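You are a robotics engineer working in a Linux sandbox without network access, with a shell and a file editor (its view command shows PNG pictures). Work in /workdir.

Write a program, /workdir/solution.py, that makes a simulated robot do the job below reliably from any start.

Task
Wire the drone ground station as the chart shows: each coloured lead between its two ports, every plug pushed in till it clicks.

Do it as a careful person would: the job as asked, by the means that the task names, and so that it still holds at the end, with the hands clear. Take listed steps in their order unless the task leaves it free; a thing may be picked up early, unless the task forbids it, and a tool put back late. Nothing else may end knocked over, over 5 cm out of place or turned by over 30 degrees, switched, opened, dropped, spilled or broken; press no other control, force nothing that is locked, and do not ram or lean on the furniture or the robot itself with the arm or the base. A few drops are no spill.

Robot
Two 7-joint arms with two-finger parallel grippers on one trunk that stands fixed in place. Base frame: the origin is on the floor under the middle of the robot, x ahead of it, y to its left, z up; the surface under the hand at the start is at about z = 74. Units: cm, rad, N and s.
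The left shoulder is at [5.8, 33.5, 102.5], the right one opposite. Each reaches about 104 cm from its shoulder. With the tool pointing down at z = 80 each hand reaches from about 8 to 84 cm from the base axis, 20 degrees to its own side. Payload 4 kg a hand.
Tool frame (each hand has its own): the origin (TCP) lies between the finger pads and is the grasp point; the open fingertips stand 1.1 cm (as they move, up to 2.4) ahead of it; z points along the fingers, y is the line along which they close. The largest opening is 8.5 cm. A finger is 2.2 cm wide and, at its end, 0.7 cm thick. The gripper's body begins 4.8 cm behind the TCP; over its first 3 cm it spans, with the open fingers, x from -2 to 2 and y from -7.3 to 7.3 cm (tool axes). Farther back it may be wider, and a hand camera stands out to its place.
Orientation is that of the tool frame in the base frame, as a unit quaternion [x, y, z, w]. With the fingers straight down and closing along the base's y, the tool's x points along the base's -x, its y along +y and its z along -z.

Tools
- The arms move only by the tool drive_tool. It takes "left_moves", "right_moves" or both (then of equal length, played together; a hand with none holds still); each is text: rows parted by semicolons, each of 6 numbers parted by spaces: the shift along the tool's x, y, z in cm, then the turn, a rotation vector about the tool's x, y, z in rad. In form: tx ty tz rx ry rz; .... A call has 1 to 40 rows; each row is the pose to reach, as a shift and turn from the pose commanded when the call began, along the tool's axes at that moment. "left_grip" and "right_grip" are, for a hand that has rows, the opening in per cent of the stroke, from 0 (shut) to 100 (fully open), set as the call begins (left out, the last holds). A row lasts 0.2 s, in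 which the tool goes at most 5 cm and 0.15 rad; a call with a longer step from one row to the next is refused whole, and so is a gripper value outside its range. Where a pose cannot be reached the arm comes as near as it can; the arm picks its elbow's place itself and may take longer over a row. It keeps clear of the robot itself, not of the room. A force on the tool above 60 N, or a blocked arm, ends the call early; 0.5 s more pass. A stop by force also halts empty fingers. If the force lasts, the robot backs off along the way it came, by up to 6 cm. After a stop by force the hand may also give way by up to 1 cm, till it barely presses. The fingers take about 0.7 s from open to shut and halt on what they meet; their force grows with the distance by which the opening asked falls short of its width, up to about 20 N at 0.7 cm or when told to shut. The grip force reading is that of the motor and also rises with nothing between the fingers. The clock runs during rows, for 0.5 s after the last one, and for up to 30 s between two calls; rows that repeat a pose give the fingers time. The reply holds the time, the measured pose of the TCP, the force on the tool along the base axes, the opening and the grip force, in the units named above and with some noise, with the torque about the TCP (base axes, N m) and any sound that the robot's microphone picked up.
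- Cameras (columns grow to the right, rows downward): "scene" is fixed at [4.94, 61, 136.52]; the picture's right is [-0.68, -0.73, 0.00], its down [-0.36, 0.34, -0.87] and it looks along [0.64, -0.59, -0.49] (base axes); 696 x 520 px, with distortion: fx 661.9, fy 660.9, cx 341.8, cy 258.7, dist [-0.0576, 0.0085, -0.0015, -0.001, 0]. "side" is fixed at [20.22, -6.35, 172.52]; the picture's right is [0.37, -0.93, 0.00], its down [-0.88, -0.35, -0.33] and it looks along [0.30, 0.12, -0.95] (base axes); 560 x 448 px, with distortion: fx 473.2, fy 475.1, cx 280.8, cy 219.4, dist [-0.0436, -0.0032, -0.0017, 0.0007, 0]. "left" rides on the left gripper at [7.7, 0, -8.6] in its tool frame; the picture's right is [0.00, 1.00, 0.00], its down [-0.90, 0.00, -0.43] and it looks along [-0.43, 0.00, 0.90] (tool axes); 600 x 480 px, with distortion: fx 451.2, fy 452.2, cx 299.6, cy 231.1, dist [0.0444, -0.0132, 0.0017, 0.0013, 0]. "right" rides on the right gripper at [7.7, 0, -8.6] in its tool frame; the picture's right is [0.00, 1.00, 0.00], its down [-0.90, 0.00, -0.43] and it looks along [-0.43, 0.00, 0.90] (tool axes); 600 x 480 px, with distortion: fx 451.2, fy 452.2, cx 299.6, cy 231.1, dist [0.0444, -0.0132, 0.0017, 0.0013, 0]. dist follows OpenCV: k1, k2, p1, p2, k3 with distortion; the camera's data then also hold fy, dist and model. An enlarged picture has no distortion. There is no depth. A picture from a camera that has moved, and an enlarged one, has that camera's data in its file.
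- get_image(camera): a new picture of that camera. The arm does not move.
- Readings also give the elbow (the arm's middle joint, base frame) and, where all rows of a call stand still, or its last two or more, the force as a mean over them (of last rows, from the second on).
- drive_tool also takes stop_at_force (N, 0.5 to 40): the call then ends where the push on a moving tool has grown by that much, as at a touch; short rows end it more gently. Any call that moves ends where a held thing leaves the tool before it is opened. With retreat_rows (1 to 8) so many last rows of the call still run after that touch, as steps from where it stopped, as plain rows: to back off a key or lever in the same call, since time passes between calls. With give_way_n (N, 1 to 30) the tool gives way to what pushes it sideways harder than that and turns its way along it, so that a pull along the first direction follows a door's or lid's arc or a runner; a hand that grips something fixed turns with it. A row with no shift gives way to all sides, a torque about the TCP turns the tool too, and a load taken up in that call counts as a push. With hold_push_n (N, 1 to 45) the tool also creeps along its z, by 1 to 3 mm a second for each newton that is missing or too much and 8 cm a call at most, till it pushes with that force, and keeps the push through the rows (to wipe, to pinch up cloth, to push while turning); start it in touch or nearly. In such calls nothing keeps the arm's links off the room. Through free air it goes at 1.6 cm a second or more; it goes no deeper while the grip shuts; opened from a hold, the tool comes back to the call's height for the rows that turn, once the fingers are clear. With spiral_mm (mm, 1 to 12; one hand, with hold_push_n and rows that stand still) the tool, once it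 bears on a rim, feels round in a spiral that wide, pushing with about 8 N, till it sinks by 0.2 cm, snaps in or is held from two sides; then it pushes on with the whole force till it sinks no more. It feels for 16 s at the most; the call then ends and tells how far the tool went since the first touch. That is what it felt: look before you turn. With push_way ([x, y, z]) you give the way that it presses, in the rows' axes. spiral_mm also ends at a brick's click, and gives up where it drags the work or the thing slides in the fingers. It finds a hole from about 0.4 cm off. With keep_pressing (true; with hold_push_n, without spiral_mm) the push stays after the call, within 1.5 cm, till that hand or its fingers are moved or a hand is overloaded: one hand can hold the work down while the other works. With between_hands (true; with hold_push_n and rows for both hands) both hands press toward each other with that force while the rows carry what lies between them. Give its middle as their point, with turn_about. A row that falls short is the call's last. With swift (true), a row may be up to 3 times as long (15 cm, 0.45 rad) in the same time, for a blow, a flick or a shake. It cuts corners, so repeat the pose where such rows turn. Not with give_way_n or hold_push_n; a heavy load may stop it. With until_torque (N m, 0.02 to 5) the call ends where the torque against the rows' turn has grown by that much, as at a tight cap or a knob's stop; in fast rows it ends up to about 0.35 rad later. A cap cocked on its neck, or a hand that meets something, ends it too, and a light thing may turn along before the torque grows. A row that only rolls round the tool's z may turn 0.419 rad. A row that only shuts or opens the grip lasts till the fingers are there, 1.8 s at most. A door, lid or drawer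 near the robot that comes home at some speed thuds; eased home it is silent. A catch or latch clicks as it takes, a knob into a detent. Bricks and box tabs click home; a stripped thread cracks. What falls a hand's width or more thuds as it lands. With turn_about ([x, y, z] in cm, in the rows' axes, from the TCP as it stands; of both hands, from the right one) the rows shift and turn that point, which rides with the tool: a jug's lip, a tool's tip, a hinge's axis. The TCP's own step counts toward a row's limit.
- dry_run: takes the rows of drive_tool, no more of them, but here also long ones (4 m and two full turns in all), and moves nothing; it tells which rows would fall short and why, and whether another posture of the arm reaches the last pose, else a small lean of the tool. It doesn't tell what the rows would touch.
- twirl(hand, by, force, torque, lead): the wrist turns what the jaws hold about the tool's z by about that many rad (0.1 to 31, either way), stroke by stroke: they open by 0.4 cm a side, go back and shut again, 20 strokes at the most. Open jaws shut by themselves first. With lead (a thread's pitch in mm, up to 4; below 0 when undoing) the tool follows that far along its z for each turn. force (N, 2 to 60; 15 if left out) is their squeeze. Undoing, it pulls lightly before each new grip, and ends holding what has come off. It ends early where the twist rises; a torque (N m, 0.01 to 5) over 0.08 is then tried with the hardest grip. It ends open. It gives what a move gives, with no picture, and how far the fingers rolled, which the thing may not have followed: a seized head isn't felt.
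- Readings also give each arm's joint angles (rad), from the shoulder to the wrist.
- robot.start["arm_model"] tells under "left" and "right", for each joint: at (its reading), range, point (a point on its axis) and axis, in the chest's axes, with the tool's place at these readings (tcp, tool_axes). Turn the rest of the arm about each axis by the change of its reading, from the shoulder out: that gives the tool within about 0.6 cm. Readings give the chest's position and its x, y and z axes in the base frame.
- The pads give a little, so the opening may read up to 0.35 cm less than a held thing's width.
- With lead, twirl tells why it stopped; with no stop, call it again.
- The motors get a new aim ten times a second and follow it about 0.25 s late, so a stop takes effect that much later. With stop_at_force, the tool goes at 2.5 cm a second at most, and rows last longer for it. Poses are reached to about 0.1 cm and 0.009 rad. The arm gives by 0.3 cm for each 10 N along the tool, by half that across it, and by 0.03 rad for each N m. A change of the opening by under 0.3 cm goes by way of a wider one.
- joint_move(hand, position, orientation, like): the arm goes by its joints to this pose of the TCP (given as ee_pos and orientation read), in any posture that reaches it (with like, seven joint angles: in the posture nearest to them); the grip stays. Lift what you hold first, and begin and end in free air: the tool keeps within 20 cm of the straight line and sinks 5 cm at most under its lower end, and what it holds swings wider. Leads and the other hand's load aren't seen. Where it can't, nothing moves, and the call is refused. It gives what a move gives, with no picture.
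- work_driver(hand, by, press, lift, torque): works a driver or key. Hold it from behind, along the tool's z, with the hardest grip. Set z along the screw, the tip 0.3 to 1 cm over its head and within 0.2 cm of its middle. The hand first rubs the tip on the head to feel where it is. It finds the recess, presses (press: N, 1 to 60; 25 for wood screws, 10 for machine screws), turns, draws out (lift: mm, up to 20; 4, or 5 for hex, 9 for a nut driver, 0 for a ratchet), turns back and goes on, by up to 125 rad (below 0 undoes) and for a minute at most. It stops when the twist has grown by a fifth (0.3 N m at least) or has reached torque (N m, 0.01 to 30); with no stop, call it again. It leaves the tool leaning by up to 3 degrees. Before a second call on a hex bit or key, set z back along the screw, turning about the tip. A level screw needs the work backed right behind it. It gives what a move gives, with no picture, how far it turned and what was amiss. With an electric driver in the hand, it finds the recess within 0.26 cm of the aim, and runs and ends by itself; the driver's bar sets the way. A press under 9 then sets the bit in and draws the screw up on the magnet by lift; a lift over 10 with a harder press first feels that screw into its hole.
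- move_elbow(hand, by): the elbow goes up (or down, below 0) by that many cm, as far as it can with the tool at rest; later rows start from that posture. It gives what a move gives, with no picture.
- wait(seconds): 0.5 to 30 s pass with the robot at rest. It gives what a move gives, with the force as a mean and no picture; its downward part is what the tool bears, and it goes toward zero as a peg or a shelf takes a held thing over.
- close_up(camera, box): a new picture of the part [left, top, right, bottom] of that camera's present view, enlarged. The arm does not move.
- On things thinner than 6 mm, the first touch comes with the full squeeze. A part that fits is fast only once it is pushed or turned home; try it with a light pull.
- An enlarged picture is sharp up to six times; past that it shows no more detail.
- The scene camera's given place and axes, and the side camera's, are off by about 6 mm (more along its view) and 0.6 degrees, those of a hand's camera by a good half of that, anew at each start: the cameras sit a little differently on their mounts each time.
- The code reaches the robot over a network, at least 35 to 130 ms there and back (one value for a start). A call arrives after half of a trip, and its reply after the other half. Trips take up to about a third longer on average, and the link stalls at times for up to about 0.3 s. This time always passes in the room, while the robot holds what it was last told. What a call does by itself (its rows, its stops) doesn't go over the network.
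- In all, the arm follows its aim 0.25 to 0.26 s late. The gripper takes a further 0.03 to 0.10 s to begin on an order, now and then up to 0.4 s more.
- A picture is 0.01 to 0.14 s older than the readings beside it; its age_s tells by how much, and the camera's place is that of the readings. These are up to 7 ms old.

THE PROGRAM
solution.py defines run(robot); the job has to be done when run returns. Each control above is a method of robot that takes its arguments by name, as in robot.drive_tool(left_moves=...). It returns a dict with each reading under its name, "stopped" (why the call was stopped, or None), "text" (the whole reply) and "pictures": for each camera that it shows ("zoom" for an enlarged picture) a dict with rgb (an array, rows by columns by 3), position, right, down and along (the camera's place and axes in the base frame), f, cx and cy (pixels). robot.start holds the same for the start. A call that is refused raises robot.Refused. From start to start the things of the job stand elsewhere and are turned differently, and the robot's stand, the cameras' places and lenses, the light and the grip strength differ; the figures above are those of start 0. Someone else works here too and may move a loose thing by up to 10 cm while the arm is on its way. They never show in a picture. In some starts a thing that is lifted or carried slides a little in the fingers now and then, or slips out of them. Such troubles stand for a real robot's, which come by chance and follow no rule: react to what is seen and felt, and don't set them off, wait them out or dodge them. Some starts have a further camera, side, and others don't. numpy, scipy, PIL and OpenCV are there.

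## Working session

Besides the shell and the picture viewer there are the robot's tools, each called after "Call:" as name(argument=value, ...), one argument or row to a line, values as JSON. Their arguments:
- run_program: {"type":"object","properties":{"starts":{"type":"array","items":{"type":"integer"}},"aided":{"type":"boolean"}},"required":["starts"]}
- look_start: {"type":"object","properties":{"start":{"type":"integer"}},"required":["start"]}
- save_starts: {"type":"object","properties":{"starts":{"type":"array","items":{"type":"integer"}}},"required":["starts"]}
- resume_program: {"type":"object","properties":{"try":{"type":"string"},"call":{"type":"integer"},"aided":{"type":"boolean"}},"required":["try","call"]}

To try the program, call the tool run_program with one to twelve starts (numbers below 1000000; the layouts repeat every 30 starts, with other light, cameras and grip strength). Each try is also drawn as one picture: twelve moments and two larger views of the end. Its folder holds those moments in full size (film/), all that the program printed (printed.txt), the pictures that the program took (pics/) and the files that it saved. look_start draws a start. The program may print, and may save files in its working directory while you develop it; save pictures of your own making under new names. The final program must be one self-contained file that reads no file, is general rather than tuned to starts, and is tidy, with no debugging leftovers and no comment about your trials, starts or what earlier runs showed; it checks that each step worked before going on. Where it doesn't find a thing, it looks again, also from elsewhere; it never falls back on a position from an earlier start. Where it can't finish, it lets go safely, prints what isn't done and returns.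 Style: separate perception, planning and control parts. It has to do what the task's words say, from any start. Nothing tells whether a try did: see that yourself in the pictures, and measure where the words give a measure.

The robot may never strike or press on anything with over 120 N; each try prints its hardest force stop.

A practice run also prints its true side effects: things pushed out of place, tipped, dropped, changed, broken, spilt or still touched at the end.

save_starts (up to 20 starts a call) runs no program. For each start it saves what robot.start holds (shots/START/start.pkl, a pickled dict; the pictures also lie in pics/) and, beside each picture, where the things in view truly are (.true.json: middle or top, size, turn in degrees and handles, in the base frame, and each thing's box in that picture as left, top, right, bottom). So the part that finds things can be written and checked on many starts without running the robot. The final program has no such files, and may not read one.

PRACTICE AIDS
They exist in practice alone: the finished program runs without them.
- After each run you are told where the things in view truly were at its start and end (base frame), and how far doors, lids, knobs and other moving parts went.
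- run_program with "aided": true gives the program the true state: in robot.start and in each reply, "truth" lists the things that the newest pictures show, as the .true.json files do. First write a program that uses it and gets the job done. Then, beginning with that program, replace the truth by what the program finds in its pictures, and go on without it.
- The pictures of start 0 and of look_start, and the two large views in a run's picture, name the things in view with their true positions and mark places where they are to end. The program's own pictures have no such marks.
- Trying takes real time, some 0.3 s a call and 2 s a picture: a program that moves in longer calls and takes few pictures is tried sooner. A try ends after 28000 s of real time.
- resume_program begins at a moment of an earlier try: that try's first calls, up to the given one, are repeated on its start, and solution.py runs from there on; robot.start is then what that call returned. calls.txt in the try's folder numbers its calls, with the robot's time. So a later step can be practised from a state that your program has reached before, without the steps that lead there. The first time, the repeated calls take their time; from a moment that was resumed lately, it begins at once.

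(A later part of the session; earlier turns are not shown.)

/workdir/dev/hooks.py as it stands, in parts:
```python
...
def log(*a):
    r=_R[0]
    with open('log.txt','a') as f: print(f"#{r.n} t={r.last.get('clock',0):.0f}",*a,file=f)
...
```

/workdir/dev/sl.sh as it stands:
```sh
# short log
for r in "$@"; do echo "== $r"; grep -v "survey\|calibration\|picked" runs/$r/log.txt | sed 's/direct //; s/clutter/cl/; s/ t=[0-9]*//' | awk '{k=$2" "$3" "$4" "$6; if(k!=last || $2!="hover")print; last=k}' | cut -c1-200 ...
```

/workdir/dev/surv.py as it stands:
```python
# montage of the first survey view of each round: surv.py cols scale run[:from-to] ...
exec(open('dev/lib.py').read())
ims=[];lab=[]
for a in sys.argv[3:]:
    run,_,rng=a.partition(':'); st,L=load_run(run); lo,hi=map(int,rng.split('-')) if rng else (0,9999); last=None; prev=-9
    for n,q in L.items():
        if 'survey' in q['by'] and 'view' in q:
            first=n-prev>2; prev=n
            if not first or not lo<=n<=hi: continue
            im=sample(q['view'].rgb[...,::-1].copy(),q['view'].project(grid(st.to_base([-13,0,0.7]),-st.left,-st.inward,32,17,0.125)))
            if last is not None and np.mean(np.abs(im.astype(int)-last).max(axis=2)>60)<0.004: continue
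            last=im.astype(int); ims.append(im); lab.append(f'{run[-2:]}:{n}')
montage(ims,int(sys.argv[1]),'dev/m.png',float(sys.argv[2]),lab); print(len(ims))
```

Call:
run_program(
  starts=[0,3,4,5,6,7,8,9,10,11],
  aided=true,
)

```text
start 0: the program ran to its end; ended at 360 s after 198 calls; force stops 0; side effects: none; picture: runs/012_start0/film.png
truly, at the start (base frame, cm): black lead middle [41.0, 5.6, 74.3]; black plug middle [59.0, 23.0, 74.7], turned -106.0 degrees; black plug middle [47.3, -18.4, 74.7], turned -106.0 degrees; yellow lead middle [45.3, 1.3, 74.3]; yellow plug middle [58.0, 17.4, 74.7], turned -91.0 degrees; yellow plug middle [53.8, -15.2, 74.7], turned -89.0 degrees; red lead middle [43.8, -2.4, 74.3]; red plug middle [48.2, 10.9, 74.7], turned -74.0 degrees; red plug middle [56.5, -10.0, 74.7], turned -71.0 degrees; white lead middle [47.2, 2.9, 74.3]; white plug middle [54.9, 8.0, 74.6], turned -101.0 degrees; white plug middle [52.4, -4.8, 74.6], turned -101.0 degrees; battery cell middle [49.8, -34.4, 78.0], turned -90.0 degrees; battery cell middle [55.0, -34.4, 78.0], turned -90.0 degrees; battery cell middle [60.2, -34.4, 78.0], turned -90.0 degrees; battery cell middle [49.8, -39.6, 78.0], turned -90.0 degrees
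truly, at the end (base frame, cm): black lead middle [50.3, -0.1, 75.2]; black plug middle [62.5, 7.3, 77.6], turned -94.0 degrees; black plug middle [62.5, -21.4, 77.6], turned -94.0 degrees; yellow lead middle [51.5, 13.2, 75.6]; yellow plug middle [62.7, 20.6, 77.6], turned -90.0 degrees; yellow plug middle [62.7, -0.8, 77.6], turned -90.0 degrees; red lead middle [53.2, 16.4, 76.0]; red plug middle [62.5, 26.0, 77.6], turned -90.0 degrees; red plug middle [62.5, 12.6, 77.6], turned -90.0 degrees; white lead middle [55.4, -10.6, 77.1]; white plug middle [62.5, -6.2, 77.6], turned -91.0 degrees; white plug middle [62.5, -15.1, 77.6], turned -89.0 degrees; contact board middle [40.9, -56.0, 76.3], turned -90.0 degrees; cell spacer middle [47.1, -56.0, 76.0], turned -90.0 degrees; pack parts board middle [44.0, -56.0, 74.7], turned -90.0 degrees; battery cell middle [49.8, -39.6, 78.0], turned -90.0 degrees
red plug clicked into supply DC A
white plug clicked into monitor SCREEN
white plug clicked into recorder SCREEN
black plug clicked into supply DC B
yellow plug clicked into receiver VIDEO OUT
yellow plug clicked into recorder VIDEO IN
black plug clicked into monitor DC IN
red plug clicked into receiver DC IN
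All eight plugs are in.

start 3: the program ran to its end; ended at 525 s after 387 calls; force stops 0; side effects: none; picture: runs/012_start3/film.png
truly, at the start (base frame, cm): black lead middle [21.8, 13.8, 74.2]; black plug middle [35.6, 34.4, 74.7], turned -94.0 degrees; black plug middle [32.6, -8.5, 74.7], turned -94.0 degrees; yellow lead middle [27.0, 11.2, 74.3]; yellow plug middle [35.9, 28.9, 74.7], turned -83.0 degrees; yellow plug middle [39.9, -3.9, 74.7], turned -83.0 degrees; red lead middle [33.6, 4.2, 74.4]; red plug middle [44.4, 13.0, 74.7], turned -101.0 degrees; red plug middle [40.1, -9.6, 74.7], turned -101.0 degrees; white lead middle [37.8, 11.7, 74.3]; white plug middle [44.3, 18.3, 74.6], turned -89.0 degrees; white plug middle [44.5, 5.3, 74.6], turned -89.0 degrees; battery cell middle [40.0, -24.4, 78.0], turned -90.0 degrees; battery cell middle [34.8, -24.4, 78.0], turned -90.0 degrees; battery cell middle [45.2, -24.4, 78.0], turned -90.0 degrees; battery cell middle [40.0, -29.6, 78.0], turned -90.0 degrees
truly, at the end (base frame, cm): black lead middle [32.3, 4.5, 75.2]; black plug middle [47.5, 17.2, 77.6], turned -91.0 degrees; black plug middle [47.5, -11.5, 77.6], turned -90.0 degrees; yellow lead middle [35.7, 17.7, 75.2]; yellow plug middle [47.7, 30.6, 77.6], turned -90.0 degrees; yellow plug middle [47.7, 9.2, 77.6], turned -90.0 degrees; red lead middle [37.5, 30.1, 76.0]; red plug middle [47.5, 36.0, 77.6], turned -90.0 degrees; red plug middle [47.5, 22.6, 77.7], turned -90.0 degrees; white lead middle [40.5, -1.3, 77.1]; white plug middle [47.5, 3.8, 77.6], turned -90.0 degrees; white plug middle [47.5, -5.2, 77.6], turned -88.0 degrees; cell spacer middle [32.1, -46.0, 76.0], turned -90.0 degrees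; contact board middle [25.9, -46.0, 76.3], turned -90.0 degrees; pack parts board middle [29.0, -46.0, 74.7], turned -90.0 degrees; cell holder middle [52.5, -46.0, 78.3], turned -90.0 degrees
white plug clicked into monitor SCREEN
yellow plug clicked into receiver VIDEO OUT
black plug clicked into supply DC B
red plug clicked into receiver DC IN
yellow plug clicked into recorder VIDEO IN
black plug clicked into monitor DC IN
red plug clicked into supply DC A
white plug clicked into recorder SCREEN
All eight plugs are in.

start 4: the program ran to its end; ended at 504 s after 285 calls; force stops 0; side effects: none; picture: runs/012_start4/film.png
truly, at the start (base frame, cm): black lead middle [37.3, 14.3, 74.3]; black plug middle [50.3, 35.5, 74.7], turned -92.0 degrees; black plug middle [49.1, -7.5, 74.7], turned -92.0 degrees; yellow lead middle [44.2, 12.6, 74.3]; yellow plug middle [55.1, 29.2, 74.7], turned -90.0 degrees; yellow plug middle [55.3, -3.8, 74.7], turned -90.0 degrees; red lead middle [45.4, 12.4, 74.3]; red plug middle [55.2, 23.1, 74.7], turned -95.0 degrees; red plug middle [53.3, 0.2, 74.7], turned -95.0 degrees; white lead middle [47.0, 13.1, 74.3]; white plug middle [55.2, 17.5, 74.6], turned -106.0 degrees; white plug middle [51.5, 5.0, 74.6], turned -106.0 degrees; battery cell middle [49.8, -24.4, 78.0], turned -90.0 degrees; battery cell middle [55.0, -24.4, 78.0], turned -90.0 degrees; battery cell middle [60.2, -24.4, 78.0], turned -90.0 degrees; battery cell middle [49.8, -29.6, 78.0], turned -90.0 degrees
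truly, at the end (base frame, cm): black lead middle [47.3, 4.7, 75.2]; black plug middle [62.5, 17.2, 77.6], turned -90.0 degrees; black plug middle [62.5, -11.5, 77.6], turned -90.0 degrees; yellow lead middle [49.8, 19.5, 75.3]; yellow plug middle [62.7, 30.6, 77.6], turned -90.0 degrees; yellow plug middle [62.7, 9.2, 77.6], turned -90.0 degrees; red lead middle [60.1, 33.8, 78.1]; red plug middle [62.3, 36.0, 77.8], turned 90.0 degrees; red plug middle [62.5, 22.6, 77.6], turned -91.0 degrees; white lead middle [55.4, -0.5, 77.2]; white plug middle [62.5, 3.9, 77.7], turned -91.0 degrees; white plug middle [62.5, -5.1, 77.6], turned -90.0 degrees; contact board middle [40.9, -46.0, 76.3], turned -90.0 degrees; cell spacer middle [47.1, -46.0, 76.0], turned -90.0 degrees; pack parts board middle [44.0, -46.0, 74.7], turned -90.0 degrees
red plug clicked into supply DC A
white plug clicked into recorder SCREEN
yellow plug clicked into recorder VIDEO IN
yellow plug clicked into receiver VIDEO OUT
black plug clicked into supply DC B
red plug clicked into receiver DC IN
black plug clicked into monitor DC IN
white plug clicked into monitor SCREEN
All eight plugs are in.

start 5: the program ran to its end; ended at 446 s after 307 calls; force stops 0; side effects: none; picture: runs/012_start5/film.png
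truly, at the start (base frame, cm): black lead middle [30.9, 0.9, 74.2]; black plug middle [43.6, 22.3, 74.7], turned -91.0 degrees; black plug middle [43.2, -20.7, 74.7], turned -91.0 degrees; yellow lead middle [39.9, 10.1, 74.3]; yellow plug middle [52.7, 25.2, 74.7], turned -97.0 degrees; yellow plug middle [48.9, -7.6, 74.7], turned -97.0 degrees; red lead middle [42.9, 7.7, 74.3]; red plug middle [51.7, 19.3, 74.7], turned -90.0 degrees; red plug middle [51.9, -3.7, 74.7], turned -89.0 degrees; white lead middle [43.3, 7.0, 74.3]; white plug middle [50.1, 13.3, 74.6], turned -91.0 degrees; white plug middle [49.8, 0.3, 74.6], turned -91.0 degrees; battery cell middle [50.0, -29.4, 78.0], turned -90.0 degrees; battery cell middle [55.2, -29.4, 78.0], turned -90.0 degrees; battery cell middle [44.8, -29.4, 78.0], turned -90.0 degrees; battery cell middle [50.0, -34.6, 78.0], turned -90.0 degrees
truly, at the end (base frame, cm): black lead middle [50.0, 7.3, 76.0]; black plug middle [57.5, 12.2, 77.6], turned -91.0 degrees; black plug middle [57.5, -16.4, 77.6], turned -91.0 degrees; yellow lead middle [44.9, 14.7, 75.3]; yellow plug middle [57.7, 25.6, 77.6], turned -90.0 degrees; yellow plug middle [57.7, 4.2, 77.6], turned -90.0 degrees; red lead middle [54.1, 25.7, 77.6]; red plug middle [57.5, 30.9, 77.6], turned 93.0 degrees; red plug middle [56.3, 18.0, 75.4], turned -100.0 degrees; white lead middle [50.4, -5.6, 77.1]; white plug middle [57.5, -1.2, 77.7], turned -90.0 degrees; white plug middle [57.5, -10.1, 77.6], turned -90.0 degrees; contact board middle [35.9, -51.0, 76.3], turned -90.0 degrees; cell spacer middle [42.1, -51.0, 76.0], turned -90.0 degrees; pack parts board middle [39.0, -51.0, 74.7], turned -90.0 degrees; battery cell middle [44.8, -34.6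, 78.0], turned -90.0 degrees
black plug clicked into monitor DC IN
red plug clicked into supply DC A
white plug clicked into monitor SCREEN
white plug clicked into recorder SCREEN
yellow plug clicked into recorder VIDEO IN
black plug clicked into supply DC B
red plug clicked into receiver DC IN
yellow plug clicked into receiver VIDEO OUT
Not done: no way was found to take the remaining plugs. Still without a plug: supply DC A.

start 6: the program ran to its end; ended at 395 s after 238 calls; force stops 0; side effects: none; picture: runs/012_start6/film.png
truly, at the start (base frame, cm): black lead middle [43.0, 8.0, 74.3]; black plug middle [58.2, 28.2, 74.7], turned -94.0 degrees; black plug middle [53.1, -14.5, 74.7], turned -99.0 degrees; yellow lead middle [43.8, 7.2, 74.3]; yellow plug middle [55.6, 23.1, 74.7], turned -90.0 degrees; yellow plug middle [53.9, -9.8, 74.7], turned -93.0 degrees; red lead middle [44.5, 5.1, 74.3]; red plug middle [53.1, 17.4, 74.7], turned -87.0 degrees; red plug middle [53.5, -5.8, 74.7], turned -84.0 degrees; white lead middle [50.6, 5.0, 74.3]; white plug middle [55.4, 12.9, 74.6], turned -76.0 degrees; white plug middle [58.6, 0.3, 74.6], turned -76.0 degrees; battery cell middle [49.8, -29.4, 78.0], turned -90.0 degrees; battery cell middle [55.0, -29.4, 78.0], turned -90.0 degrees; battery cell middle [49.8, -34.6, 78.0], turned -90.0 degrees; battery cell middle [60.2, -29.4, 78.0], turned -90.0 degrees
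truly, at the end (base frame, cm): black lead middle [51.6, 3.7, 75.6]; black plug middle [62.5, 12.3, 77.6], turned -94.0 degrees; black plug middle [62.5, -16.5, 77.6], turned -90.0 degrees; yellow lead middle [49.8, 15.4, 75.2]; yellow plug middle [62.5, 25.6, 77.5], turned -90.0 degrees; yellow plug middle [62.7, 4.2, 77.6], turned -90.0 degrees; red lead middle [59.6, 25.8, 78.6]; red plug middle [62.5, 31.0, 77.7], turned 90.0 degrees; red plug middle [62.4, 17.6, 77.6], turned -91.0 degrees; white lead middle [55.4, -5.7, 77.3]; white plug middle [62.5, -1.2, 77.7], turned -90.0 degrees; white plug middle [62.5, -10.1, 77.7], turned -89.0 degrees; contact board middle [40.9, -51.0, 76.3], turned -90.0 degrees; cell spacer middle [47.1, -51.0, 76.0], turned -90.0 degrees; pack parts board middle [44.0, -51.0, 74.7], turned -90.0 degrees
black plug clicked into monitor DC IN
red plug clicked into supply DC A
white plug clicked into monitor SCREEN
white plug clicked into recorder SCREEN
yellow plug clicked into recorder VIDEO IN
black plug clicked into supply DC B
red plug clicked into receiver DC IN
yellow plug clicked into receiver VIDEO OUT
All eight plugs are in.

start 7: the program ran to its end; ended at 349 s after 211 calls; force stops 0; side effects: none; picture: runs/012_start7/film.png
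truly, at the start (base frame, cm): black lead middle [34.1, -8.6, 74.3]; black plug middle [45.1, 12.7, 74.7], turned -91.0 degrees; black plug middle [47.7, -30.3, 74.7], turned -93.0 degrees; yellow lead middle [29.3, -6.6, 74.4]; yellow plug middle [43.1, 7.6, 74.7], turned -100.0 degrees; yellow plug middle [37.4, -24.8, 74.7], turned -101.0 degrees; red lead middle [34.2, -9.9, 74.5]; red plug middle [39.6, 3.6, 74.7], turned -75.0 degrees; red plug middle [45.9, -18.6, 74.7], turned -74.0 degrees; white lead middle [36.7, -9.3, 74.3]; white plug middle [41.0, -1.1, 74.6], turned -72.0 degrees; white plug middle [45.0, -13.5, 74.6], turned -72.0 degrees; battery cell middle [45.0, -44.4, 78.0], turned -90.0 degrees; battery cell middle [50.2, -44.4, 78.0], turned -90.0 degrees; battery cell middle [39.8, -44.4, 78.0], turned -90.0 degrees; wiring chart middle [76.9, -10.8, 87.3], turned -92.0 degrees
truly, at the end (base frame, cm): black lead middle [42.5, -10.7, 75.2]; black plug middle [52.5, -2.6, 77.6], turned -95.0 degrees; black plug middle [52.5, -31.4, 77.6], turned -92.0 degrees; yellow lead middle [39.7, -0.3, 75.3]; yellow plug middle [52.7, 10.6, 77.6], turned -90.0 degrees; yellow plug middle [52.7, -10.8, 77.6], turned -90.0 degrees; red lead middle [42.7, 8.6, 75.8]; red plug middle [52.5, 16.0, 77.7], turned -90.0 degrees; red plug middle [52.5, 2.6, 77.6], turned -90.0 degrees; white lead middle [45.4, -20.6, 77.2]; white plug middle [52.5, -16.2, 77.7], turned -90.0 degrees; white plug middle [52.5, -25.1, 77.6], turned -89.0 degrees; contact board middle [30.9, -66.0, 76.3], turned -90.0 degrees; cell spacer middle [37.1, -66.0, 76.0], turned -90.0 degrees; battery cell middle [39.8, -49.6, 78.0], turned -90.0 degrees; pack parts board middle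 [34.0, -66.0, 74.7], turned -90.0 degrees
red plug clicked into supply DC A
white plug clicked into monitor SCREEN
white plug clicked into recorder SCREEN
yellow plug clicked into recorder VIDEO IN
black plug clicked into monitor DC IN
black plug clicked into supply DC B
red plug clicked into receiver DC IN
yellow plug clicked into receiver VIDEO OUT
All eight plugs are in.

start 8: the program ran to its end; ended at 40 s after 33 calls; force stops 0; side effects: none; picture: runs/012_start8/film.png
truly, at the start (base frame, cm): black lead middle [31.1, 11.5, 74.3]; black plug middle [42.7, 33.7, 74.7], turned -84.0 degrees; black plug middle [45.3, -9.2, 74.7], turned -92.0 degrees; yellow lead middle [37.6, 12.2, 74.3]; yellow plug middle [48.5, 28.9, 74.7], turned -89.0 degrees; yellow plug middle [49.0, -4.1, 74.7], turned -89.0 degrees; red lead middle [31.8, 11.1, 74.4]; red plug middle [40.6, 22.5, 74.7], turned -90.0 degrees; red plug middle [41.0, -0.5, 74.7], turned -92.0 degrees; white lead middle [38.2, 12.3, 74.3]; white plug middle [45.0, 18.5, 74.6], turned -92.0 degrees; white plug middle [44.6, 5.5, 74.6], turned -92.0 degrees; battery cell middle [39.8, -24.4, 78.0], turned -90.0 degrees; battery cell middle [45.0, -24.4, 78.0], turned -90.0 degrees; battery cell middle [50.2, -24.4, 78.0], turned -90.0 degrees; battery cell middle [39.8, -29.6, 78.0], turned -90.0 degrees
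truly, at the end (base frame, cm): black lead middle [31.1, 11.5, 74.3]; black plug middle [42.7, 33.7, 74.7], turned -84.0 degrees; black plug middle [45.3, -9.2, 74.7], turned -92.0 degrees; yellow lead middle [37.6, 12.2, 74.3]; yellow plug middle [48.5, 28.9, 74.7], turned -89.0 degrees; yellow plug middle [49.0, -4.1, 74.7], turned -89.0 degrees; red lead middle [31.8, 11.1, 74.4]; red plug middle [40.6, 22.5, 74.7], turned -90.0 degrees; red plug middle [41.0, -0.5, 74.7], turned -92.0 degrees; white lead middle [38.2, 12.3, 74.3]; white plug middle [45.0, 18.5, 74.6], turned -92.0 degrees; white plug middle [44.6, 5.5, 74.6], turned -92.0 degrees; contact board middle [30.9, -46.0, 76.3], turned -90.0 degrees; cell spacer middle [37.1, -46.0, 76.0], turned -90.0 degrees; pack parts board middle [34.0, -46.0, 74.7], turned -90.0 degrees
Not done: the chart could not be read. Still without a plug: receiver DC IN, receiver VIDEO OUT, supply DC A, supply DC B, recorder VIDEO IN, recorder SCREEN, monitor SCREEN, monitor DC IN.

start 9: the program ran to its end; ended at 343 s after 208 calls; force stops 0; side effects: none; picture: runs/012_start9/film.png
truly, at the start (base frame, cm): 
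truly, at the end (base frame, cm): black lead middle [37.1, -15.9, 75.2]; black plug middle [52.5, -2.8, 77.6], turned -90.0 degrees; black plug middle [52.5, -31.5, 77.7], turned -90.0 degrees; yellow lead middle [40.7, 2.1, 75.3]; yellow plug middle [52.7, 10.6, 77.6], turned -91.0 degrees; yellow plug middle [52.7, -10.8, 77.6], turned -90.0 degrees; red lead middle [42.5, 9.1, 75.8]; red plug middle [52.5, 16.0, 77.6], turned -90.0 degrees; red plug middle [52.5, 2.6, 77.6], turned -90.0 degrees; white lead middle [45.4, -20.6, 77.2]; white plug middle [52.5, -16.2, 77.7], turned -90.0 degrees; white plug middle [52.5, -25.1, 77.6], turned -89.0 degrees; contact board middle [30.9, -66.0, 76.3], turned -90.0 degrees; cell spacer middle [37.1, -66.0, 76.0], turned -90.0 degrees; battery cell middle [39.8, -49.6, 78.0], turned -90.0 degrees; pack parts board middle [34.0, -66.0, 74.7], turned -90.0 degrees
red plug clicked into supply DC A
white plug clicked into monitor SCREEN
white plug clicked into recorder SCREEN
yellow plug clicked into recorder VIDEO IN
yellow plug clicked into receiver VIDEO OUT
black plug clicked into supply DC B
red plug clicked into receiver DC IN
black plug clicked into monitor DC IN
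All eight plugs are in.

start 10: the program ran to its end; ended at 444 s after 256 calls; force stops 0; side effects: none; picture: runs/012_start10/film.png
truly, at the start (base frame, cm): black lead middle [45.1, -2.7, 74.3]; black plug middle [59.7, 17.3, 74.7], turned -96.0 degrees; black plug middle [55.1, -25.5, 74.7], turned -96.0 degrees; yellow lead middle [51.8, -2.9, 74.3]; yellow plug middle [62.6, 13.8, 74.7], turned -89.0 degrees; yellow plug middle [63.2, -19.1, 74.7], turned -91.0 degrees; red lead middle [49.1, -2.1, 74.5]; red plug middle [57.4, 9.8, 74.7], turned -87.0 degrees; red plug middle [58.6, -13.2, 74.7], turned -88.0 degrees; white lead middle [55.9, -1.6, 74.3]; white plug middle [63.5, 3.6, 74.6], turned -100.0 degrees; white plug middle [61.2, -9.2, 74.6], turned -100.0 degrees; battery cell middle [54.8, -39.4, 78.0], turned -90.0 degrees; battery cell middle [60.0, -39.4, 78.0], turned -90.0 degrees; battery cell middle [54.8, -44.6, 78.0], turned -90.0 degrees; battery cell middle [65.2, -39.4, 78.0], turned -90.0 degrees
truly, at the end (base frame, cm): black lead middle [52.4, -11.2, 75.2]; black plug middle [67.5, 2.2, 77.6], turned -90.0 degrees; black plug middle [67.5, -26.5, 77.6], turned -90.0 degrees; yellow lead middle [57.9, 9.8, 75.4]; yellow plug middle [67.7, 15.7, 77.6], turned -92.0 degrees; yellow plug middle [67.7, -5.8, 77.6], turned -147.0 degrees; red lead middle [56.5, 20.9, 74.6]; red plug middle [55.2, 29.3, 64.3], turned -110.0 degrees; red plug middle [67.2, 7.7, 77.6], turned -94.0 degrees; white lead middle [60.4, -15.6, 77.3]; white plug middle [67.5, -11.2, 77.7], turned -91.0 degrees; white plug middle [67.5, -20.1, 77.7], turned -89.0 degrees; contact board middle [45.9, -61.0, 76.3], turned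 -90.0 degrees; pack parts board middle [49.0, -61.0, 74.7], turned -90.0 degrees; cell spacer middle [52.1, -61.0, 76.0], turned -90.0 degrees; battery cell middle [54.8, -44.6, 78.0], turned -90.0 degrees
black plug clicked into monitor DC IN
red plug clicked into supply DC A
white plug clicked into monitor SCREEN
white plug clicked into recorder SCREEN
black plug clicked into supply DC B
yellow plug clicked into receiver VIDEO OUT
yellow plug clicked into recorder VIDEO IN
Not done: no way was found to take the remaining plugs. Still without a plug: receiver DC IN.

start 11: the program ran to its end; ended at 312 s after 183 calls; force stops 0; side effects: none; picture: runs/012_start11/film.png
truly, at the start (base frame, cm): black lead middle [40.2, -3.4, 74.3]; black plug middle [48.7, 19.5, 74.7], turned -80.0 degrees; black plug middle [55.2, -23.0, 74.7], turned -81.0 degrees; yellow lead middle [36.1, 0.5, 74.3]; yellow plug middle [50.5, 14.2, 74.7], turned -104.0 degrees; yellow plug middle [44.0, -18.1, 74.7], turned -104.0 degrees; red lead middle [41.6, -3.1, 74.4]; red plug middle [48.1, 9.6, 74.7], turned -82.0 degrees; red plug middle [51.9, -13.0, 74.7], turned -80.0 degrees; white lead middle [41.7, -1.3, 74.4]; white plug middle [48.6, 4.4, 74.6], turned -97.0 degrees; white plug middle [48.2, -7.6, 74.7], turned -90.0 degrees; battery cell middle [44.8, -39.4, 78.0], turned -90.0 degrees; battery cell middle [50.0, -39.4, 78.0], turned -90.0 degrees; battery cell middle [55.2, -39.4, 78.0], turned -90.0 degrees; battery cell middle [44.8, -44.6, 78.0], turned -90.0 degrees
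truly, at the end (base frame, cm): black lead middle [45.7, -6.1, 75.4]; black plug middle [57.5, 2.3, 77.6], turned -93.0 degrees; black plug middle [57.5, -26.4, 77.6], turned -92.0 degrees; yellow lead middle [45.0, 3.4, 75.3]; yellow plug middle [57.7, 15.6, 77.6], turned -90.0 degrees; yellow plug middle [57.7, -5.8, 77.6], turned -90.0 degrees; red lead middle [47.6, 12.2, 76.0]; red plug middle [57.5, 21.0, 77.6], turned -90.0 degrees; red plug middle [57.5, 7.6, 77.6], turned -89.0 degrees; white lead middle [50.4, -15.5, 77.0]; white plug middle [57.5, -11.2, 77.7], turned -91.0 degrees; white plug middle [57.5, -20.1, 77.6], turned -88.0 degrees; contact board middle [35.9, -61.0, 76.3], turned -90.0 degrees; cell spacer middle [42.1, -61.0, 76.0], turned -90.0 degrees; pack parts board middle [39.0, -61.0, 74.7], turned -90.0 degrees; battery cell middle [44.8, -44.6, 78.0], turned -90.0 degrees
red plug clicked into supply DC A
yellow plug clicked into receiver VIDEO OUT
black plug clicked into monitor DC IN
white plug clicked into monitor SCREEN
black plug clicked into supply DC B
red plug clicked into receiver DC IN
yellow plug clicked into recorder VIDEO IN
white plug clicked into recorder SCREEN
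All eight plugs are in.
```

```bash
cd /workdir && sh dev/sl.sh 012_start4 012_start5 | cut -c1-170; python3 dev/surv.py 4 0.7 012_start4 012_start5
```

```text
== 012_start4
#26 hover r -10.8,-12.9,-5 s0.91 ->2 left (0.2, -0.15)  cost 0.18 cl [0.0]
#29 take r -10.7,-12.9,-5 s0.92 ->2 left (0.2, -0.15)  cost 0.15 cl [0.0, 0.0]
#36 held 0.77 [-0.05  0.    0.07] [0.   0.02 0.  ] [-0.4 -0.1  0.1]
#40 push 22 True -0.06 [-0.5 -0.3 -0.6]
#47 hover y -8.9,-17.0,1 s0.92 ->4 left (0.45, -0.15) SET ASIDE cost 0.82 cl [0.0]
#50 take y -8.9,-16.9,1 s0.91 ->4 left (0.2, -0.15) SET ASIDE cost 0.50 cl [0.0, 0.0]
#56 lay down [-19.  -10.    0.7]
#63 hover w -12.6,-8.1,-16 s0.92 ->6 left (0.45, -0.15)  cost 0.30 cl [0.0]
#66 take w -12.5,-8.1,-16 s0.86 ->6 left (0.45, -0.15)  cost 0.30 cl [0.0, 0.0]
#73 held 0.75 [0.01 0.   0.09] [ 0.   -0.01  0.  ] [ 0.3  1.3 -0.5]
#77 push 22 False 0.57 [-6.8  0.6 -0.1]
#80 held 0.75 [-0.02 -0.    0.04] [ 0.   -0.03  0.  ] [ 0.5  0.5 -1.3]
#84 push 28 False 0.59 [-9.2  1.3  1.6]
#86 lay down [-13.  -25.    0.6]
#97 hover w -10.4,-5.1,28 s0.89 ->5 right (0.2, -0.15)  cost 0.42 cl [0.0]
#100 take w -10.3,-5.0,27 s0.87 ->5 right (0.2, -0.15)  cost 0.02 cl [0.0, 0.0]
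#107 held 0.82 [-0.06 -0.    0.08] [-0.    0.01 -0.  ] [-0.4 -0.9 -0.8]
#111 push 22 True -0.06 [-1.3 -0.4 -0.4]
#117 hover y -19.3,-10.1,15 s0.91 ->4 left (0.2, -0.15)  cost 0.05 cl [0.0]
#120 take y -19.3,-10.0,14 s0.92 ->4 left (0.2, -0.15)  cost 0.05 cl [0.0, 0.0]
#127 held 0.77 [-0.04 -0.    0.06] [-0.    0.02 -0.  ] [-0.2 -0.9 -0.9]
#131 push 22 True -0.04 [ 0.  -0.5 -0.9]
#136 hover y -9.2,16.1,-0 s0.80 ->1 left (0.0, 2) DRAW OUT cost 3.66 cl [1.6]
#139 take y -9.1,16.1,1 s0.89 ->1 left (0.0, 2) DRAW OUT cost 3.66 cl [1.5, 2.0]
#144 lay down [-15.    9.    0.7]
#146 drawn None [0.6 0.5 0.1] 0.32
#151 hover y -15.5,9.1,-17 s0.92 ->1 left (0.2, -0.9)  cost 1.00 cl [0.2]
#154 take y -15.5,9.0,-16 s0.91 ->1 left (0.2, -0.9)  cost 1.18 cl [0.2, 0.3]
#161 held 0.58 [ 0.03  0.   -0.08] [0.   0.07 0.  ] [-1.   0.8  0.1]
#165 push 22 True -0.15 [-0.6  0.8 -1.1]
#170 hover b -13.7,22.4,-3 s0.84 ->3 left (0.2, -0.15)  cost 2.68 cl [0.0]
#173 take b -13.6,22.4,-1 s0.91 ->3 left (0.2, -0.15)  cost 2.68 cl [0.0, 0.0]
#180 held 0.74 [ 0.01  0.   -0.03] [ 0. -0. -0.] [0.9 0.1 0.1]
#184 push 22 True -0.1 [-0.9  1.1 -1.4]
#189 hover r -12.8,9.8,-88 s0.92 ->0 left (0.2, -0.15)  cost 3.10 cl [0.0]
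#192 take r -12.7,9.7,-87 s0.91 ->0 left (0.2, -0.15)  cost 3.17 cl [0.1, 0.0]
#199 held 0.75 [-0.08 -0.    0.07] [-0.    0.03 -0.  ] [-0.1 -0.3 -0.3]
#203 push 22 True -0.01 [-3.   0.1  1.6]
#209 hover w -12.5,-24.4,-44 s0.76 ->6 right (0.2, -0.15) SET ASIDE cost 3.74 cl [0.0]
#212 take w -12.4,-24.4,-45 s0.91 ->6 right (0.2, -0.15) SET ASIDE cost 3.01 cl [0.0, 0.0]
#218 lay down [ -9.  -20.    0.6]
#229 hover b -14.1,-19.7,2 s0.80 ->7 right (0.45, -0.15)  cost 1.25 cl [0.6]
#232 take b -14.1,-19.8,1 s0.87 ->7 right (0.45, -0.9)  cost 3.11 cl [0.3, 0.9]
#239 held 0.76 [-0.01  0.    0.02] [-0.    0.02 -0.  ] [-0.3 -0.4  0.3]
#243 push 22 True 0.02 [-0.9 -0.7  0.2]
#249 hover w -8.8,-20.9,-17 s0.73 ->6 left (0.45, -0.15)  cost 0.91 cl [0.0]
#255 hover w -8.7,-20.9,-18 s0.90 ->6 right (0.45, -0.15)  cost 0.70 cl [0.0, 0.0]
#259 take w -8.7,-21.0,-18 s0.91 ->6 right (0.45, -0.15)  cost 0.30 cl [0.0, 0.0]
#266 held 0.79 [-0.05 -0.    0.13] [0.   0.01 0.  ] [-0.3 -0.2  0.4]
#270 push 22 True 0.11 [ 0.  -0.1 -1. ]
#284 check {0: 0.25, 1: -0.0, 2: -0.1, 3: 0.2, 6: -0.0, 7: 0.1, 4: 0.15, 5: -0.15} [(0, 0.84, 0.25, True), (1, 0.89, -0.0, True), (2, 0.88, -0.1, True), (3, 0.77, 0.2, Tr
== 012_start5
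#26 hover b -15.9,-28.9,1 s0.80 ->7 left (0.45, -0.15)  cost 0.78 cl [0.1]
#29 take b -15.8,-28.9,-1 s0.91 ->7 left (0.45, -0.15)  cost 0.36 cl [0.1, 0.0]
#36 held 0.81 [-0.03 -0.   -0.05] [-0.    0.01  0.  ] [ 0.5 -1.1 -0.2]
#40 push 22 True -0.19 [-1.3  0.2 -0.7]
#45 hover r -7.0,-11.9,-1 s0.91 ->2 left (0.2, -0.15)  cost 0.79 cl [0.0]
#48 take r -7.1,-11.8,0 s0.91 ->2 left (0.2, -0.15)  cost 1.01 cl [0.0, 0.0]
#55 held 0.79 [-0.05 -0.   -0.03] [-0.    0.07  0.  ] [-1.5  0.2  0.2]
#59 push 22 True -0.2 [ 0.4 -1.1 -0.3]
#64 hover y -10.2,-15.7,-7 s0.92 ->4 left (0.2, -0.15) SET ASIDE cost 0.55 cl [0.0]
#67 take y -10.3,-15.6,-7 s0.91 ->4 left (0.2, -0.15) SET ASIDE cost 0.52 cl [0.0, 0.0]
#73 lay down [-19.  -10.    0.7]
#80 hover w -9.3,-7.8,-0 s0.90 ->6 left (0.45, -0.15)  cost 0.30 cl [0.0]
#83 take w -9.2,-7.7,-1 s0.87 ->6 left (0.45, -0.15)  cost 0.30 cl [0.0, 0.0]
#90 held 0.73 [-0.05  0.   -0.02] [-0.   -0.04  0.  ] [-0.1  0.4 -0.4]
#94 push 22 True -0.05 [ 0.1  0.5 -0.2]
#99 hover w -10.8,-3.0,46 s0.91 ->5 left (0.2, -0.15)  cost 0.05 cl [0.0]
#102 take w -10.7,-2.8,46 s0.88 ->5 left (0.2, -0.15)  cost 0.05 cl [0.0, 0.0]
#109 held 0.82 [-0.08  0.   -0.05] [-0.   -0.04 -0.  ] [ 0.   0.4 -0.5]
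#113 push 22 True -0.2 [-0.7 -0.2 -1.2]
#118 hover y -19.1,-10.0,7 s0.91 ->4 left (0.2, -0.15)  cost 0.09 cl [0.0]
#121 take y -19.2,-9.9,6 s0.91 ->4 left (0.2, -0.15)  cost 0.05 cl [0.0, 0.0]
#128 held 0.79 [-0.07  0.    0.01] [ 0.    0.03 -0.  ] [0.6 0.3 0. ]
#132 push 22 True -0.54 [-2.  -0.1  0. ]
#137 hover b -15.4,14.1,-1 s0.88 ->3 left (0.2, -0.15)  cost 0.08 cl [0.0]
#140 take b -15.5,14.1,-0 s0.87 ->3 left (0.2, -0.15)  cost 0.08 cl [0.0, 0.0]
#147 held 0.77 [-0.05 -0.   -0.02] [ 0.   -0.01 -0.  ] [-0.2  0.2  0. ]
#151 push 22 True -0.28 [-0.6  0.4 -0.3]
#170 hover r -10.2,12.7,72 s0.86 ->0 left (0.0, 2) DRAW OUT cost 3.95 cl [1.6]
#193 take r -10.2,12.7,73 s0.90 ->0 left (0.0, 2) DRAW OUT cost 4.49 cl [1.6, 0.4]
#198 lay down [-15.   11.    0.7]
#200 drawn None [ 0.1 -0.6 -0.4] 0.29
#207 hover r -14.0,9.8,69 s0.88 ->0 left (0.45, -0.15)  cost 0.30 cl [0.0]
#212 take r -14.0,9.9,70 s0.90 ->0 left (0.45, -0.15)  cost 0.30 cl [0.0, 0.0]
#219 held 0.74 [-0.07 -0.   -0.01] [-0.    0.03 -0.  ] [-0.3 -0.3 -0.4]
#223 push 22 True -0.42 [-0.6 -0.1 -1. ]
#228 hover y -6.4,17.1,-10 s0.66 ->1 left (0.0, 4) DRAW OUT cost 5.05 cl [4.0]
#231 take y -6.7,17.1,-7 s0.85 ->1 left (0.0, 4) DRAW OUT cost 4.18 cl [5.2, 3.4]
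#236 lay down [-14.   22.    0.7]
#238 drawn None [ 0.2  0.6 -0.4] 0.34
#243 hover y -13.9,21.5,-16 s0.91 ->1 left (0.2, -0.15)  cost 0.09 cl [0.0]
#246 take y -14.0,21.5,-15 s0.91 ->1 left (0.2, -0.15)  cost 0.12 cl [0.0, 0.0]
#253 held 0.8 [-0.07 -0.    0.02] [-0.    0.02 -0.  ] [0.5 0.1 0.5]
#257 push 22 False -0.21 [-1.3 -0.7 -0.5]
#260 held 0.75 [-0.19 -0.   -0.19] [ 0.   -0.16 -0.  ] [-0.6  0.   0.5]
#264 push 28 True -0.05 [-1.4  0.   0.1]
#270 check {0: -0.1, 1: 0.3, 2: inf, 3: 0.1, 4: 0.15, 5: 0.05, 6: -0.0, 7: 0.1} [(0, 0.86, -0.1, True), (1, 0.91, 0.3, True), (3, 0.82, 0.1, True), (4, 0.92, 0.15, True),
#290 check {0: -0.1, 1: 0.25, 2: inf, 3: 0.2, 4: 0.05, 5: -0.05, 6: -0.05, 7: 0.15} [(0, 0.86, -0.1, True), (1, 0.91, 0.25, True), (3, 0.82, 0.2, True), (4, 0.92, 0.05, T
25
```

View /workdir/dev/m.png

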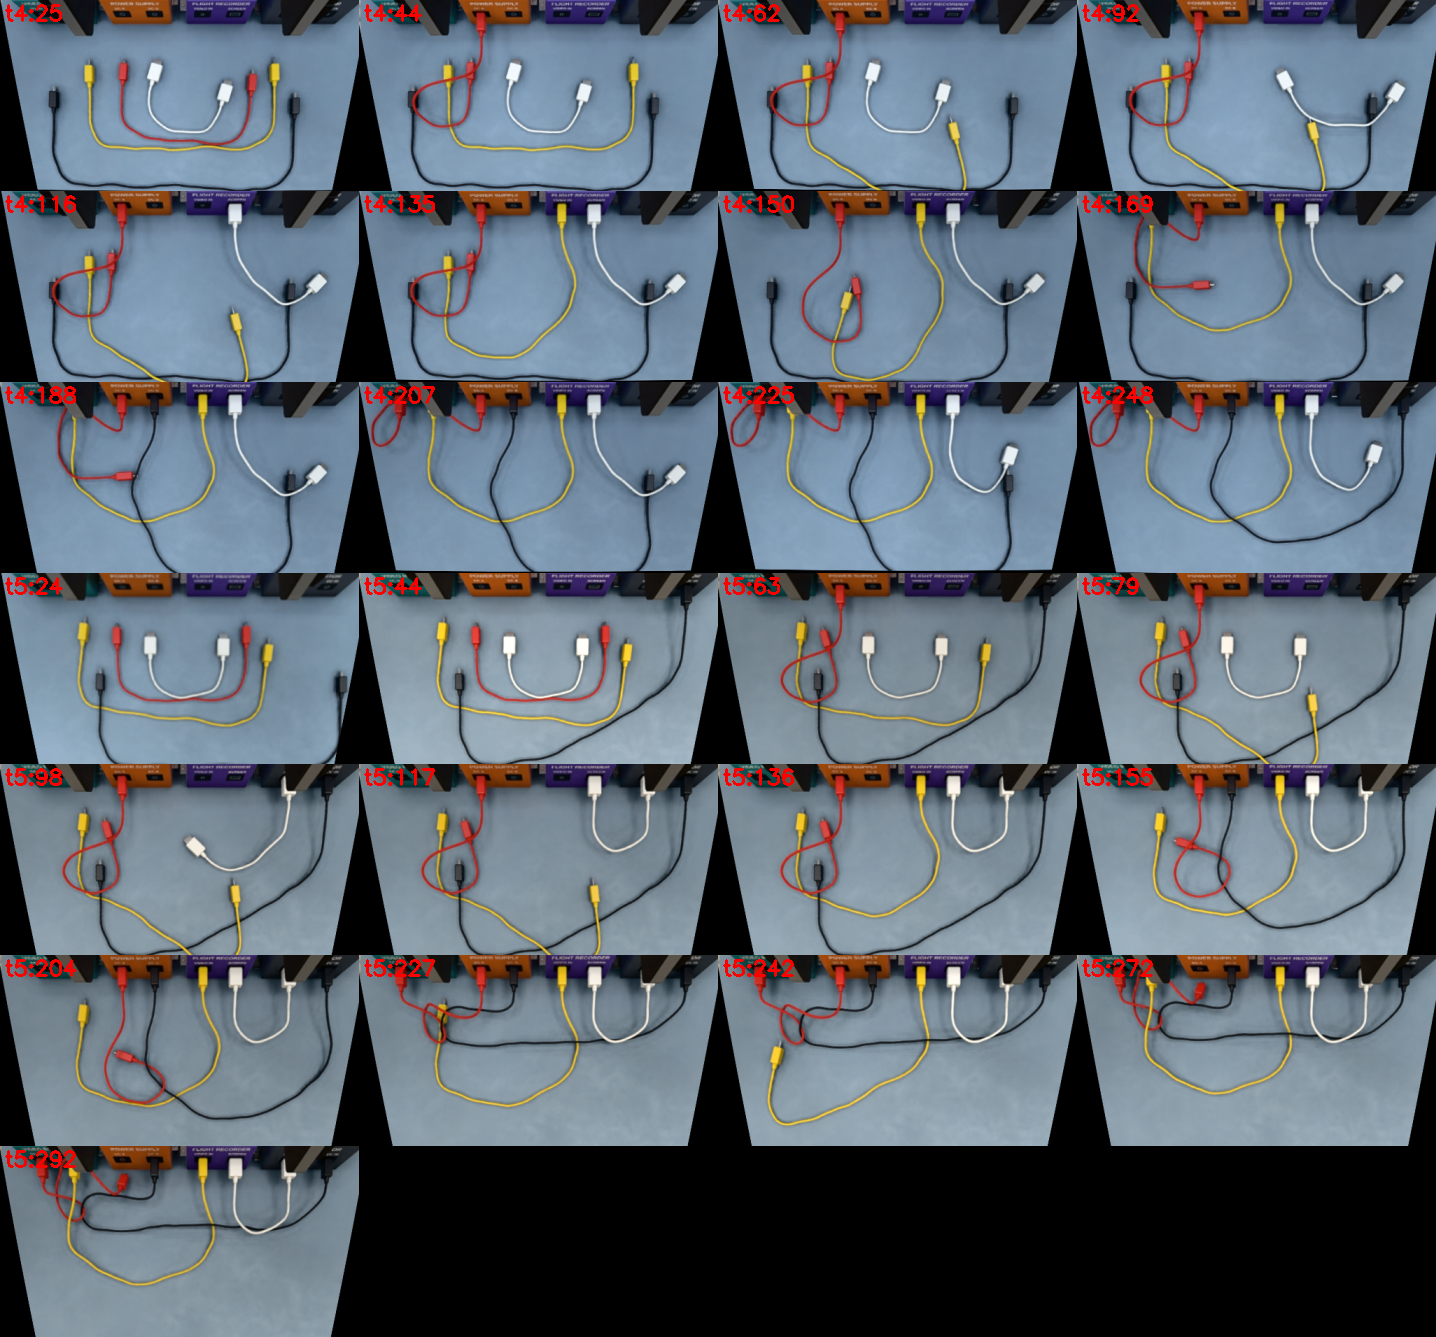

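```bash
cd /workdir && cat > dev/sl.sh <<'E'
# short log
for r in "$@"; do echo "== $r"; grep -v "survey\|calibration\|picked\|hover\|push 22 True" runs/$r/log.txt | awk '!($3=="held" && $4>0.6)' | sed 's/ t=[0-9]*//; s/(\([-0-9.]*\), \([-0-9.]*\))/\1,\2/' | cut -c1-130; done
E
sh dev/sl.sh 012_start0 012_start6 012_start7 012_start10; python3 dev/surv.py 5 0.58 012_start0 012_start6 012_start7 012_start10
```

```text
== 012_start0
#28 take r -7.4,-13.0,18 s0.90 ->2 right 0.45,-0.15  cost 0.37 cl [0.0, 0.0]
#47 take y -10.5,-18.3,-2 s0.91 z1.1 ->4 right 0.2,-0.15 SET ASIDE cost 0.53 cl [0.0, 0.0]
#53 lay down [-19.  -11.    0.7]
#63 take w -11.5,-7.9,-12 s0.85 ->6 right 0.45,-0.15  cost 0.30 cl [0.0, 0.0]
#83 take w -11.0,-3.1,45 s0.89 ->5 left 0.2,-0.15  cost 0.07 cl [0.0, 0.0]
#102 take b -5.0,19.9,-16 s0.86 ->3 left 0.2,-0.15  cost 0.22 cl [0.0, 0.1]
#121 take y -6.2,14.4,-1 s0.92 ->1 left 0.2,-0.15  cost 0.13 cl [0.0, 0.0]
#140 take y -18.6,-11.8,2 s0.92 ->4 left 0.2,-0.15  cost 1.25 cl [0.1, 0.0]
#160 take b -16.6,-21.5,-16 s0.91 ->7 right 0.45,-0.15  cost 0.36 cl [0.1, 0.0]
#180 take r -15.3,9.4,19 s0.91 ->0 left 0.2,-0.15  cost 5.57 cl [1.1, 1.5]
#197 check {0: -0.15, 1: 0.2, 2: -0.1, 3: 0.15, 4: 0.1, 5: -0.1, 6: 0.15, 7: -0.1} [(0, 0.91, -0.15, True), (1, 0.91, 0.2, True), 
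== 012_start6
#28 take b -10.9,-22.5,-8 s0.91 ->7 right 0.45,-0.15  cost 0.34 cl [0.0, 0.0]
#47 take r -10.5,-13.9,6 s0.91 ->2 right 0.45,-0.15  cost 0.50 cl [0.0, 0.0]
#54 held 0.46 [ 0.13  0.   -0.04] [ 0.   -0.04  0.  ] [-1.  -0.1 -0.7]
#66 take y -10.2,-17.9,1 s0.91 ->4 right 0.2,-0.15 SET ASIDE cost 0.51 cl [0.0, 0.0]
#72 lay down [-18.   -7.    0.7]
#82 take w -5.4,-7.8,14 s0.89 ->6 right 0.45,-0.15  cost 0.30 cl [0.0, 0.0]
#102 take w -9.5,-2.2,44 s0.88 ->5 left 0.2,-0.15  cost 0.11 cl [0.0, 0.0]
#121 take y -17.9,-7.1,10 s0.88 ->4 left 0.2,-0.15  cost 0.09 cl [0.0, 0.0]
#140 take b -5.7,19.8,23 s0.92 ->3 left 0.2,-0.15  cost 0.08 cl [0.0, 0.0]
#159 take r -11.2,6.7,18 s0.91 ->0 left 0.45,-0.9  cost 2.83 cl [0.6, 0.4]
#178 take y -11.1,9.2,-49 s0.92 ->1 left 0.0,6 DRAW OUT cost 4.42 cl [1.6, 2.1]
#183 lay down [-12.   16.    0.7]
#185 drawn None [ 0.4  0.2 -0.4] 0.22
#202 take y -13.7,15.0,-70 s0.91 z1.2 ->1 left 0.0,-0.9  cost 4.52 cl [0.0, 0.0]
#210 lay down [-11.   18.    0.7]
#220 take y -11.1,18.1,-20 s0.91 ->1 left 0.2,-0.15  cost 0.10 cl [0.0, 0.0]
#237 check {0: -0.05, 1: 0.45, 2: 0.25, 3: -0.0, 4: 0.2, 5: 0.2, 6: -0.0, 7: 0.25} [(0, 0.87, -0.05, True), (1, 0.91, 0.45, True),
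== 012_start7
#28 take r -8.3,-11.7,16 s0.91 z1.1 ->2 right 0.2,-0.15  cost 0.08 cl [0.0, 0.0]
#47 take w -9.0,-6.5,18 s0.87 ->6 right 0.35,-0.15  cost 0.40 cl [0.0, 0.0]
#67 take w -13.0,-3.0,56 s0.88 z1.0 ->5 left 0.2,-0.15  cost 0.14 cl [0.0, 0.0]
#86 take y -16.8,-17.9,-11 s0.92 ->4 left 0.2,-0.15  cost 0.12 cl [0.0, 0.0]
#106 take b -6.2,-23.4,-3 s0.91 ->7 right 0.35,-0.15  cost 0.82 cl [0.0, 0.0]
#125 take b -8.8,19.6,-1 s0.90 ->3 right 0.2,-0.15  cost 0.06 cl [0.0, 0.0]
#144 take r -12.9,8.7,-8 s0.83 ->0 right 0.2,-0.15  cost 5.85 cl [0.7, 1.4]
#163 take y -9.4,7.8,-57 s0.82 ->1 right 0.0,4 DRAW OUT cost 4.04 cl [2.3, 2.4]
#168 lay down [-9.  14.   0.7]
#170 drawn None [ 0.3 -1.   0.1] 0.31
#178 take y -10.4,12.5,-77 s0.92 ->1 right 0.0,0 DRAW OUT cost 4.89 cl [1.2, 1.4]
#183 lay down [-8.  18.   0.7]
#185 drawn None [-0.1 -0.1  0.4] 0.69
#193 take y -8.4,17.7,-67 s0.90 z1.3 ->1 right 0.35,-0.15  cost 1.74 cl [0.6, 0.7]
#210 check {0: 0.05, 1: 0.1, 2: 0.1, 3: 0.05, 4: 0.15, 5: -0.05, 6: -0.05, 7: 0.15} [(0, 0.91, 0.05, True), (1, 0.92, 0.1, True), 
== 012_start10
#28 take b -13.9,-23.5,-6 s0.91 ->7 right 0.45,-0.15  cost 0.31 cl [0.0, 0.0]
#47 take r -10.4,-11.3,3 s0.91 ->2 right 0.45,-0.15  cost 0.45 cl [0.0, 0.0]
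#66 take y -6.0,-17.2,-1 s0.92 ->4 right 0.2,-0.15 SET ASIDE cost 0.50 cl [0.0, 0.0]
#72 lay down [-22.  -13.    0.7]
#82 take w -7.8,-7.3,-10 s0.85 ->6 right 0.45,-0.15  cost 0.30 cl [0.0, 0.0]
#102 take w -9.6,-2.9,39 s0.81 ->5 left 0.45,-0.15  cost 0.30 cl [0.0, 0.0]
#121 take b -9.3,19.4,9 s0.91 ->3 left 0.2,-0.15  cost 1.39 cl [0.0, 0.0]
#140 take y -6.6,15.6,5 s0.91 ->1 left 0.2,-0.15  cost 0.10 cl [0.0, 0.0]
#162 take y -16.3,-12.8,90 s0.91 ->4 left 0.2,-0.15  cost 1.57 cl [0.0, 0.0]
#186 take r -9.3,15.8,-68 s0.90 ->0 left 0.0,12 DRAW OUT cost 4.64 cl [0.1, 0.4]
#191 lay down [-10.   26.    0.7]
#193 drawn stopped in row 20 (left hand): the force on the tool changed by as much as was asked; the commanded pose now lies on th
#201 take r -11.9,18.5,-88 s0.92 ->0 left 0.0,6 DRAW OUT cost 4.15 cl [1.9, 1.4]
#206 lay down [-9.  26.   0.7]
#208 drawn None [-0.2 -2.  -0.2] 0.31
#235 check {1: -0.05, 2: -0.0, 3: 0.2, 4: 0.1, 5: 0.15, 6: -0.0, 7: 0.2} [(1, 0.9, -0.05, True), (2, 0.81, -0.0, True), (3, 0.77, 
49
```

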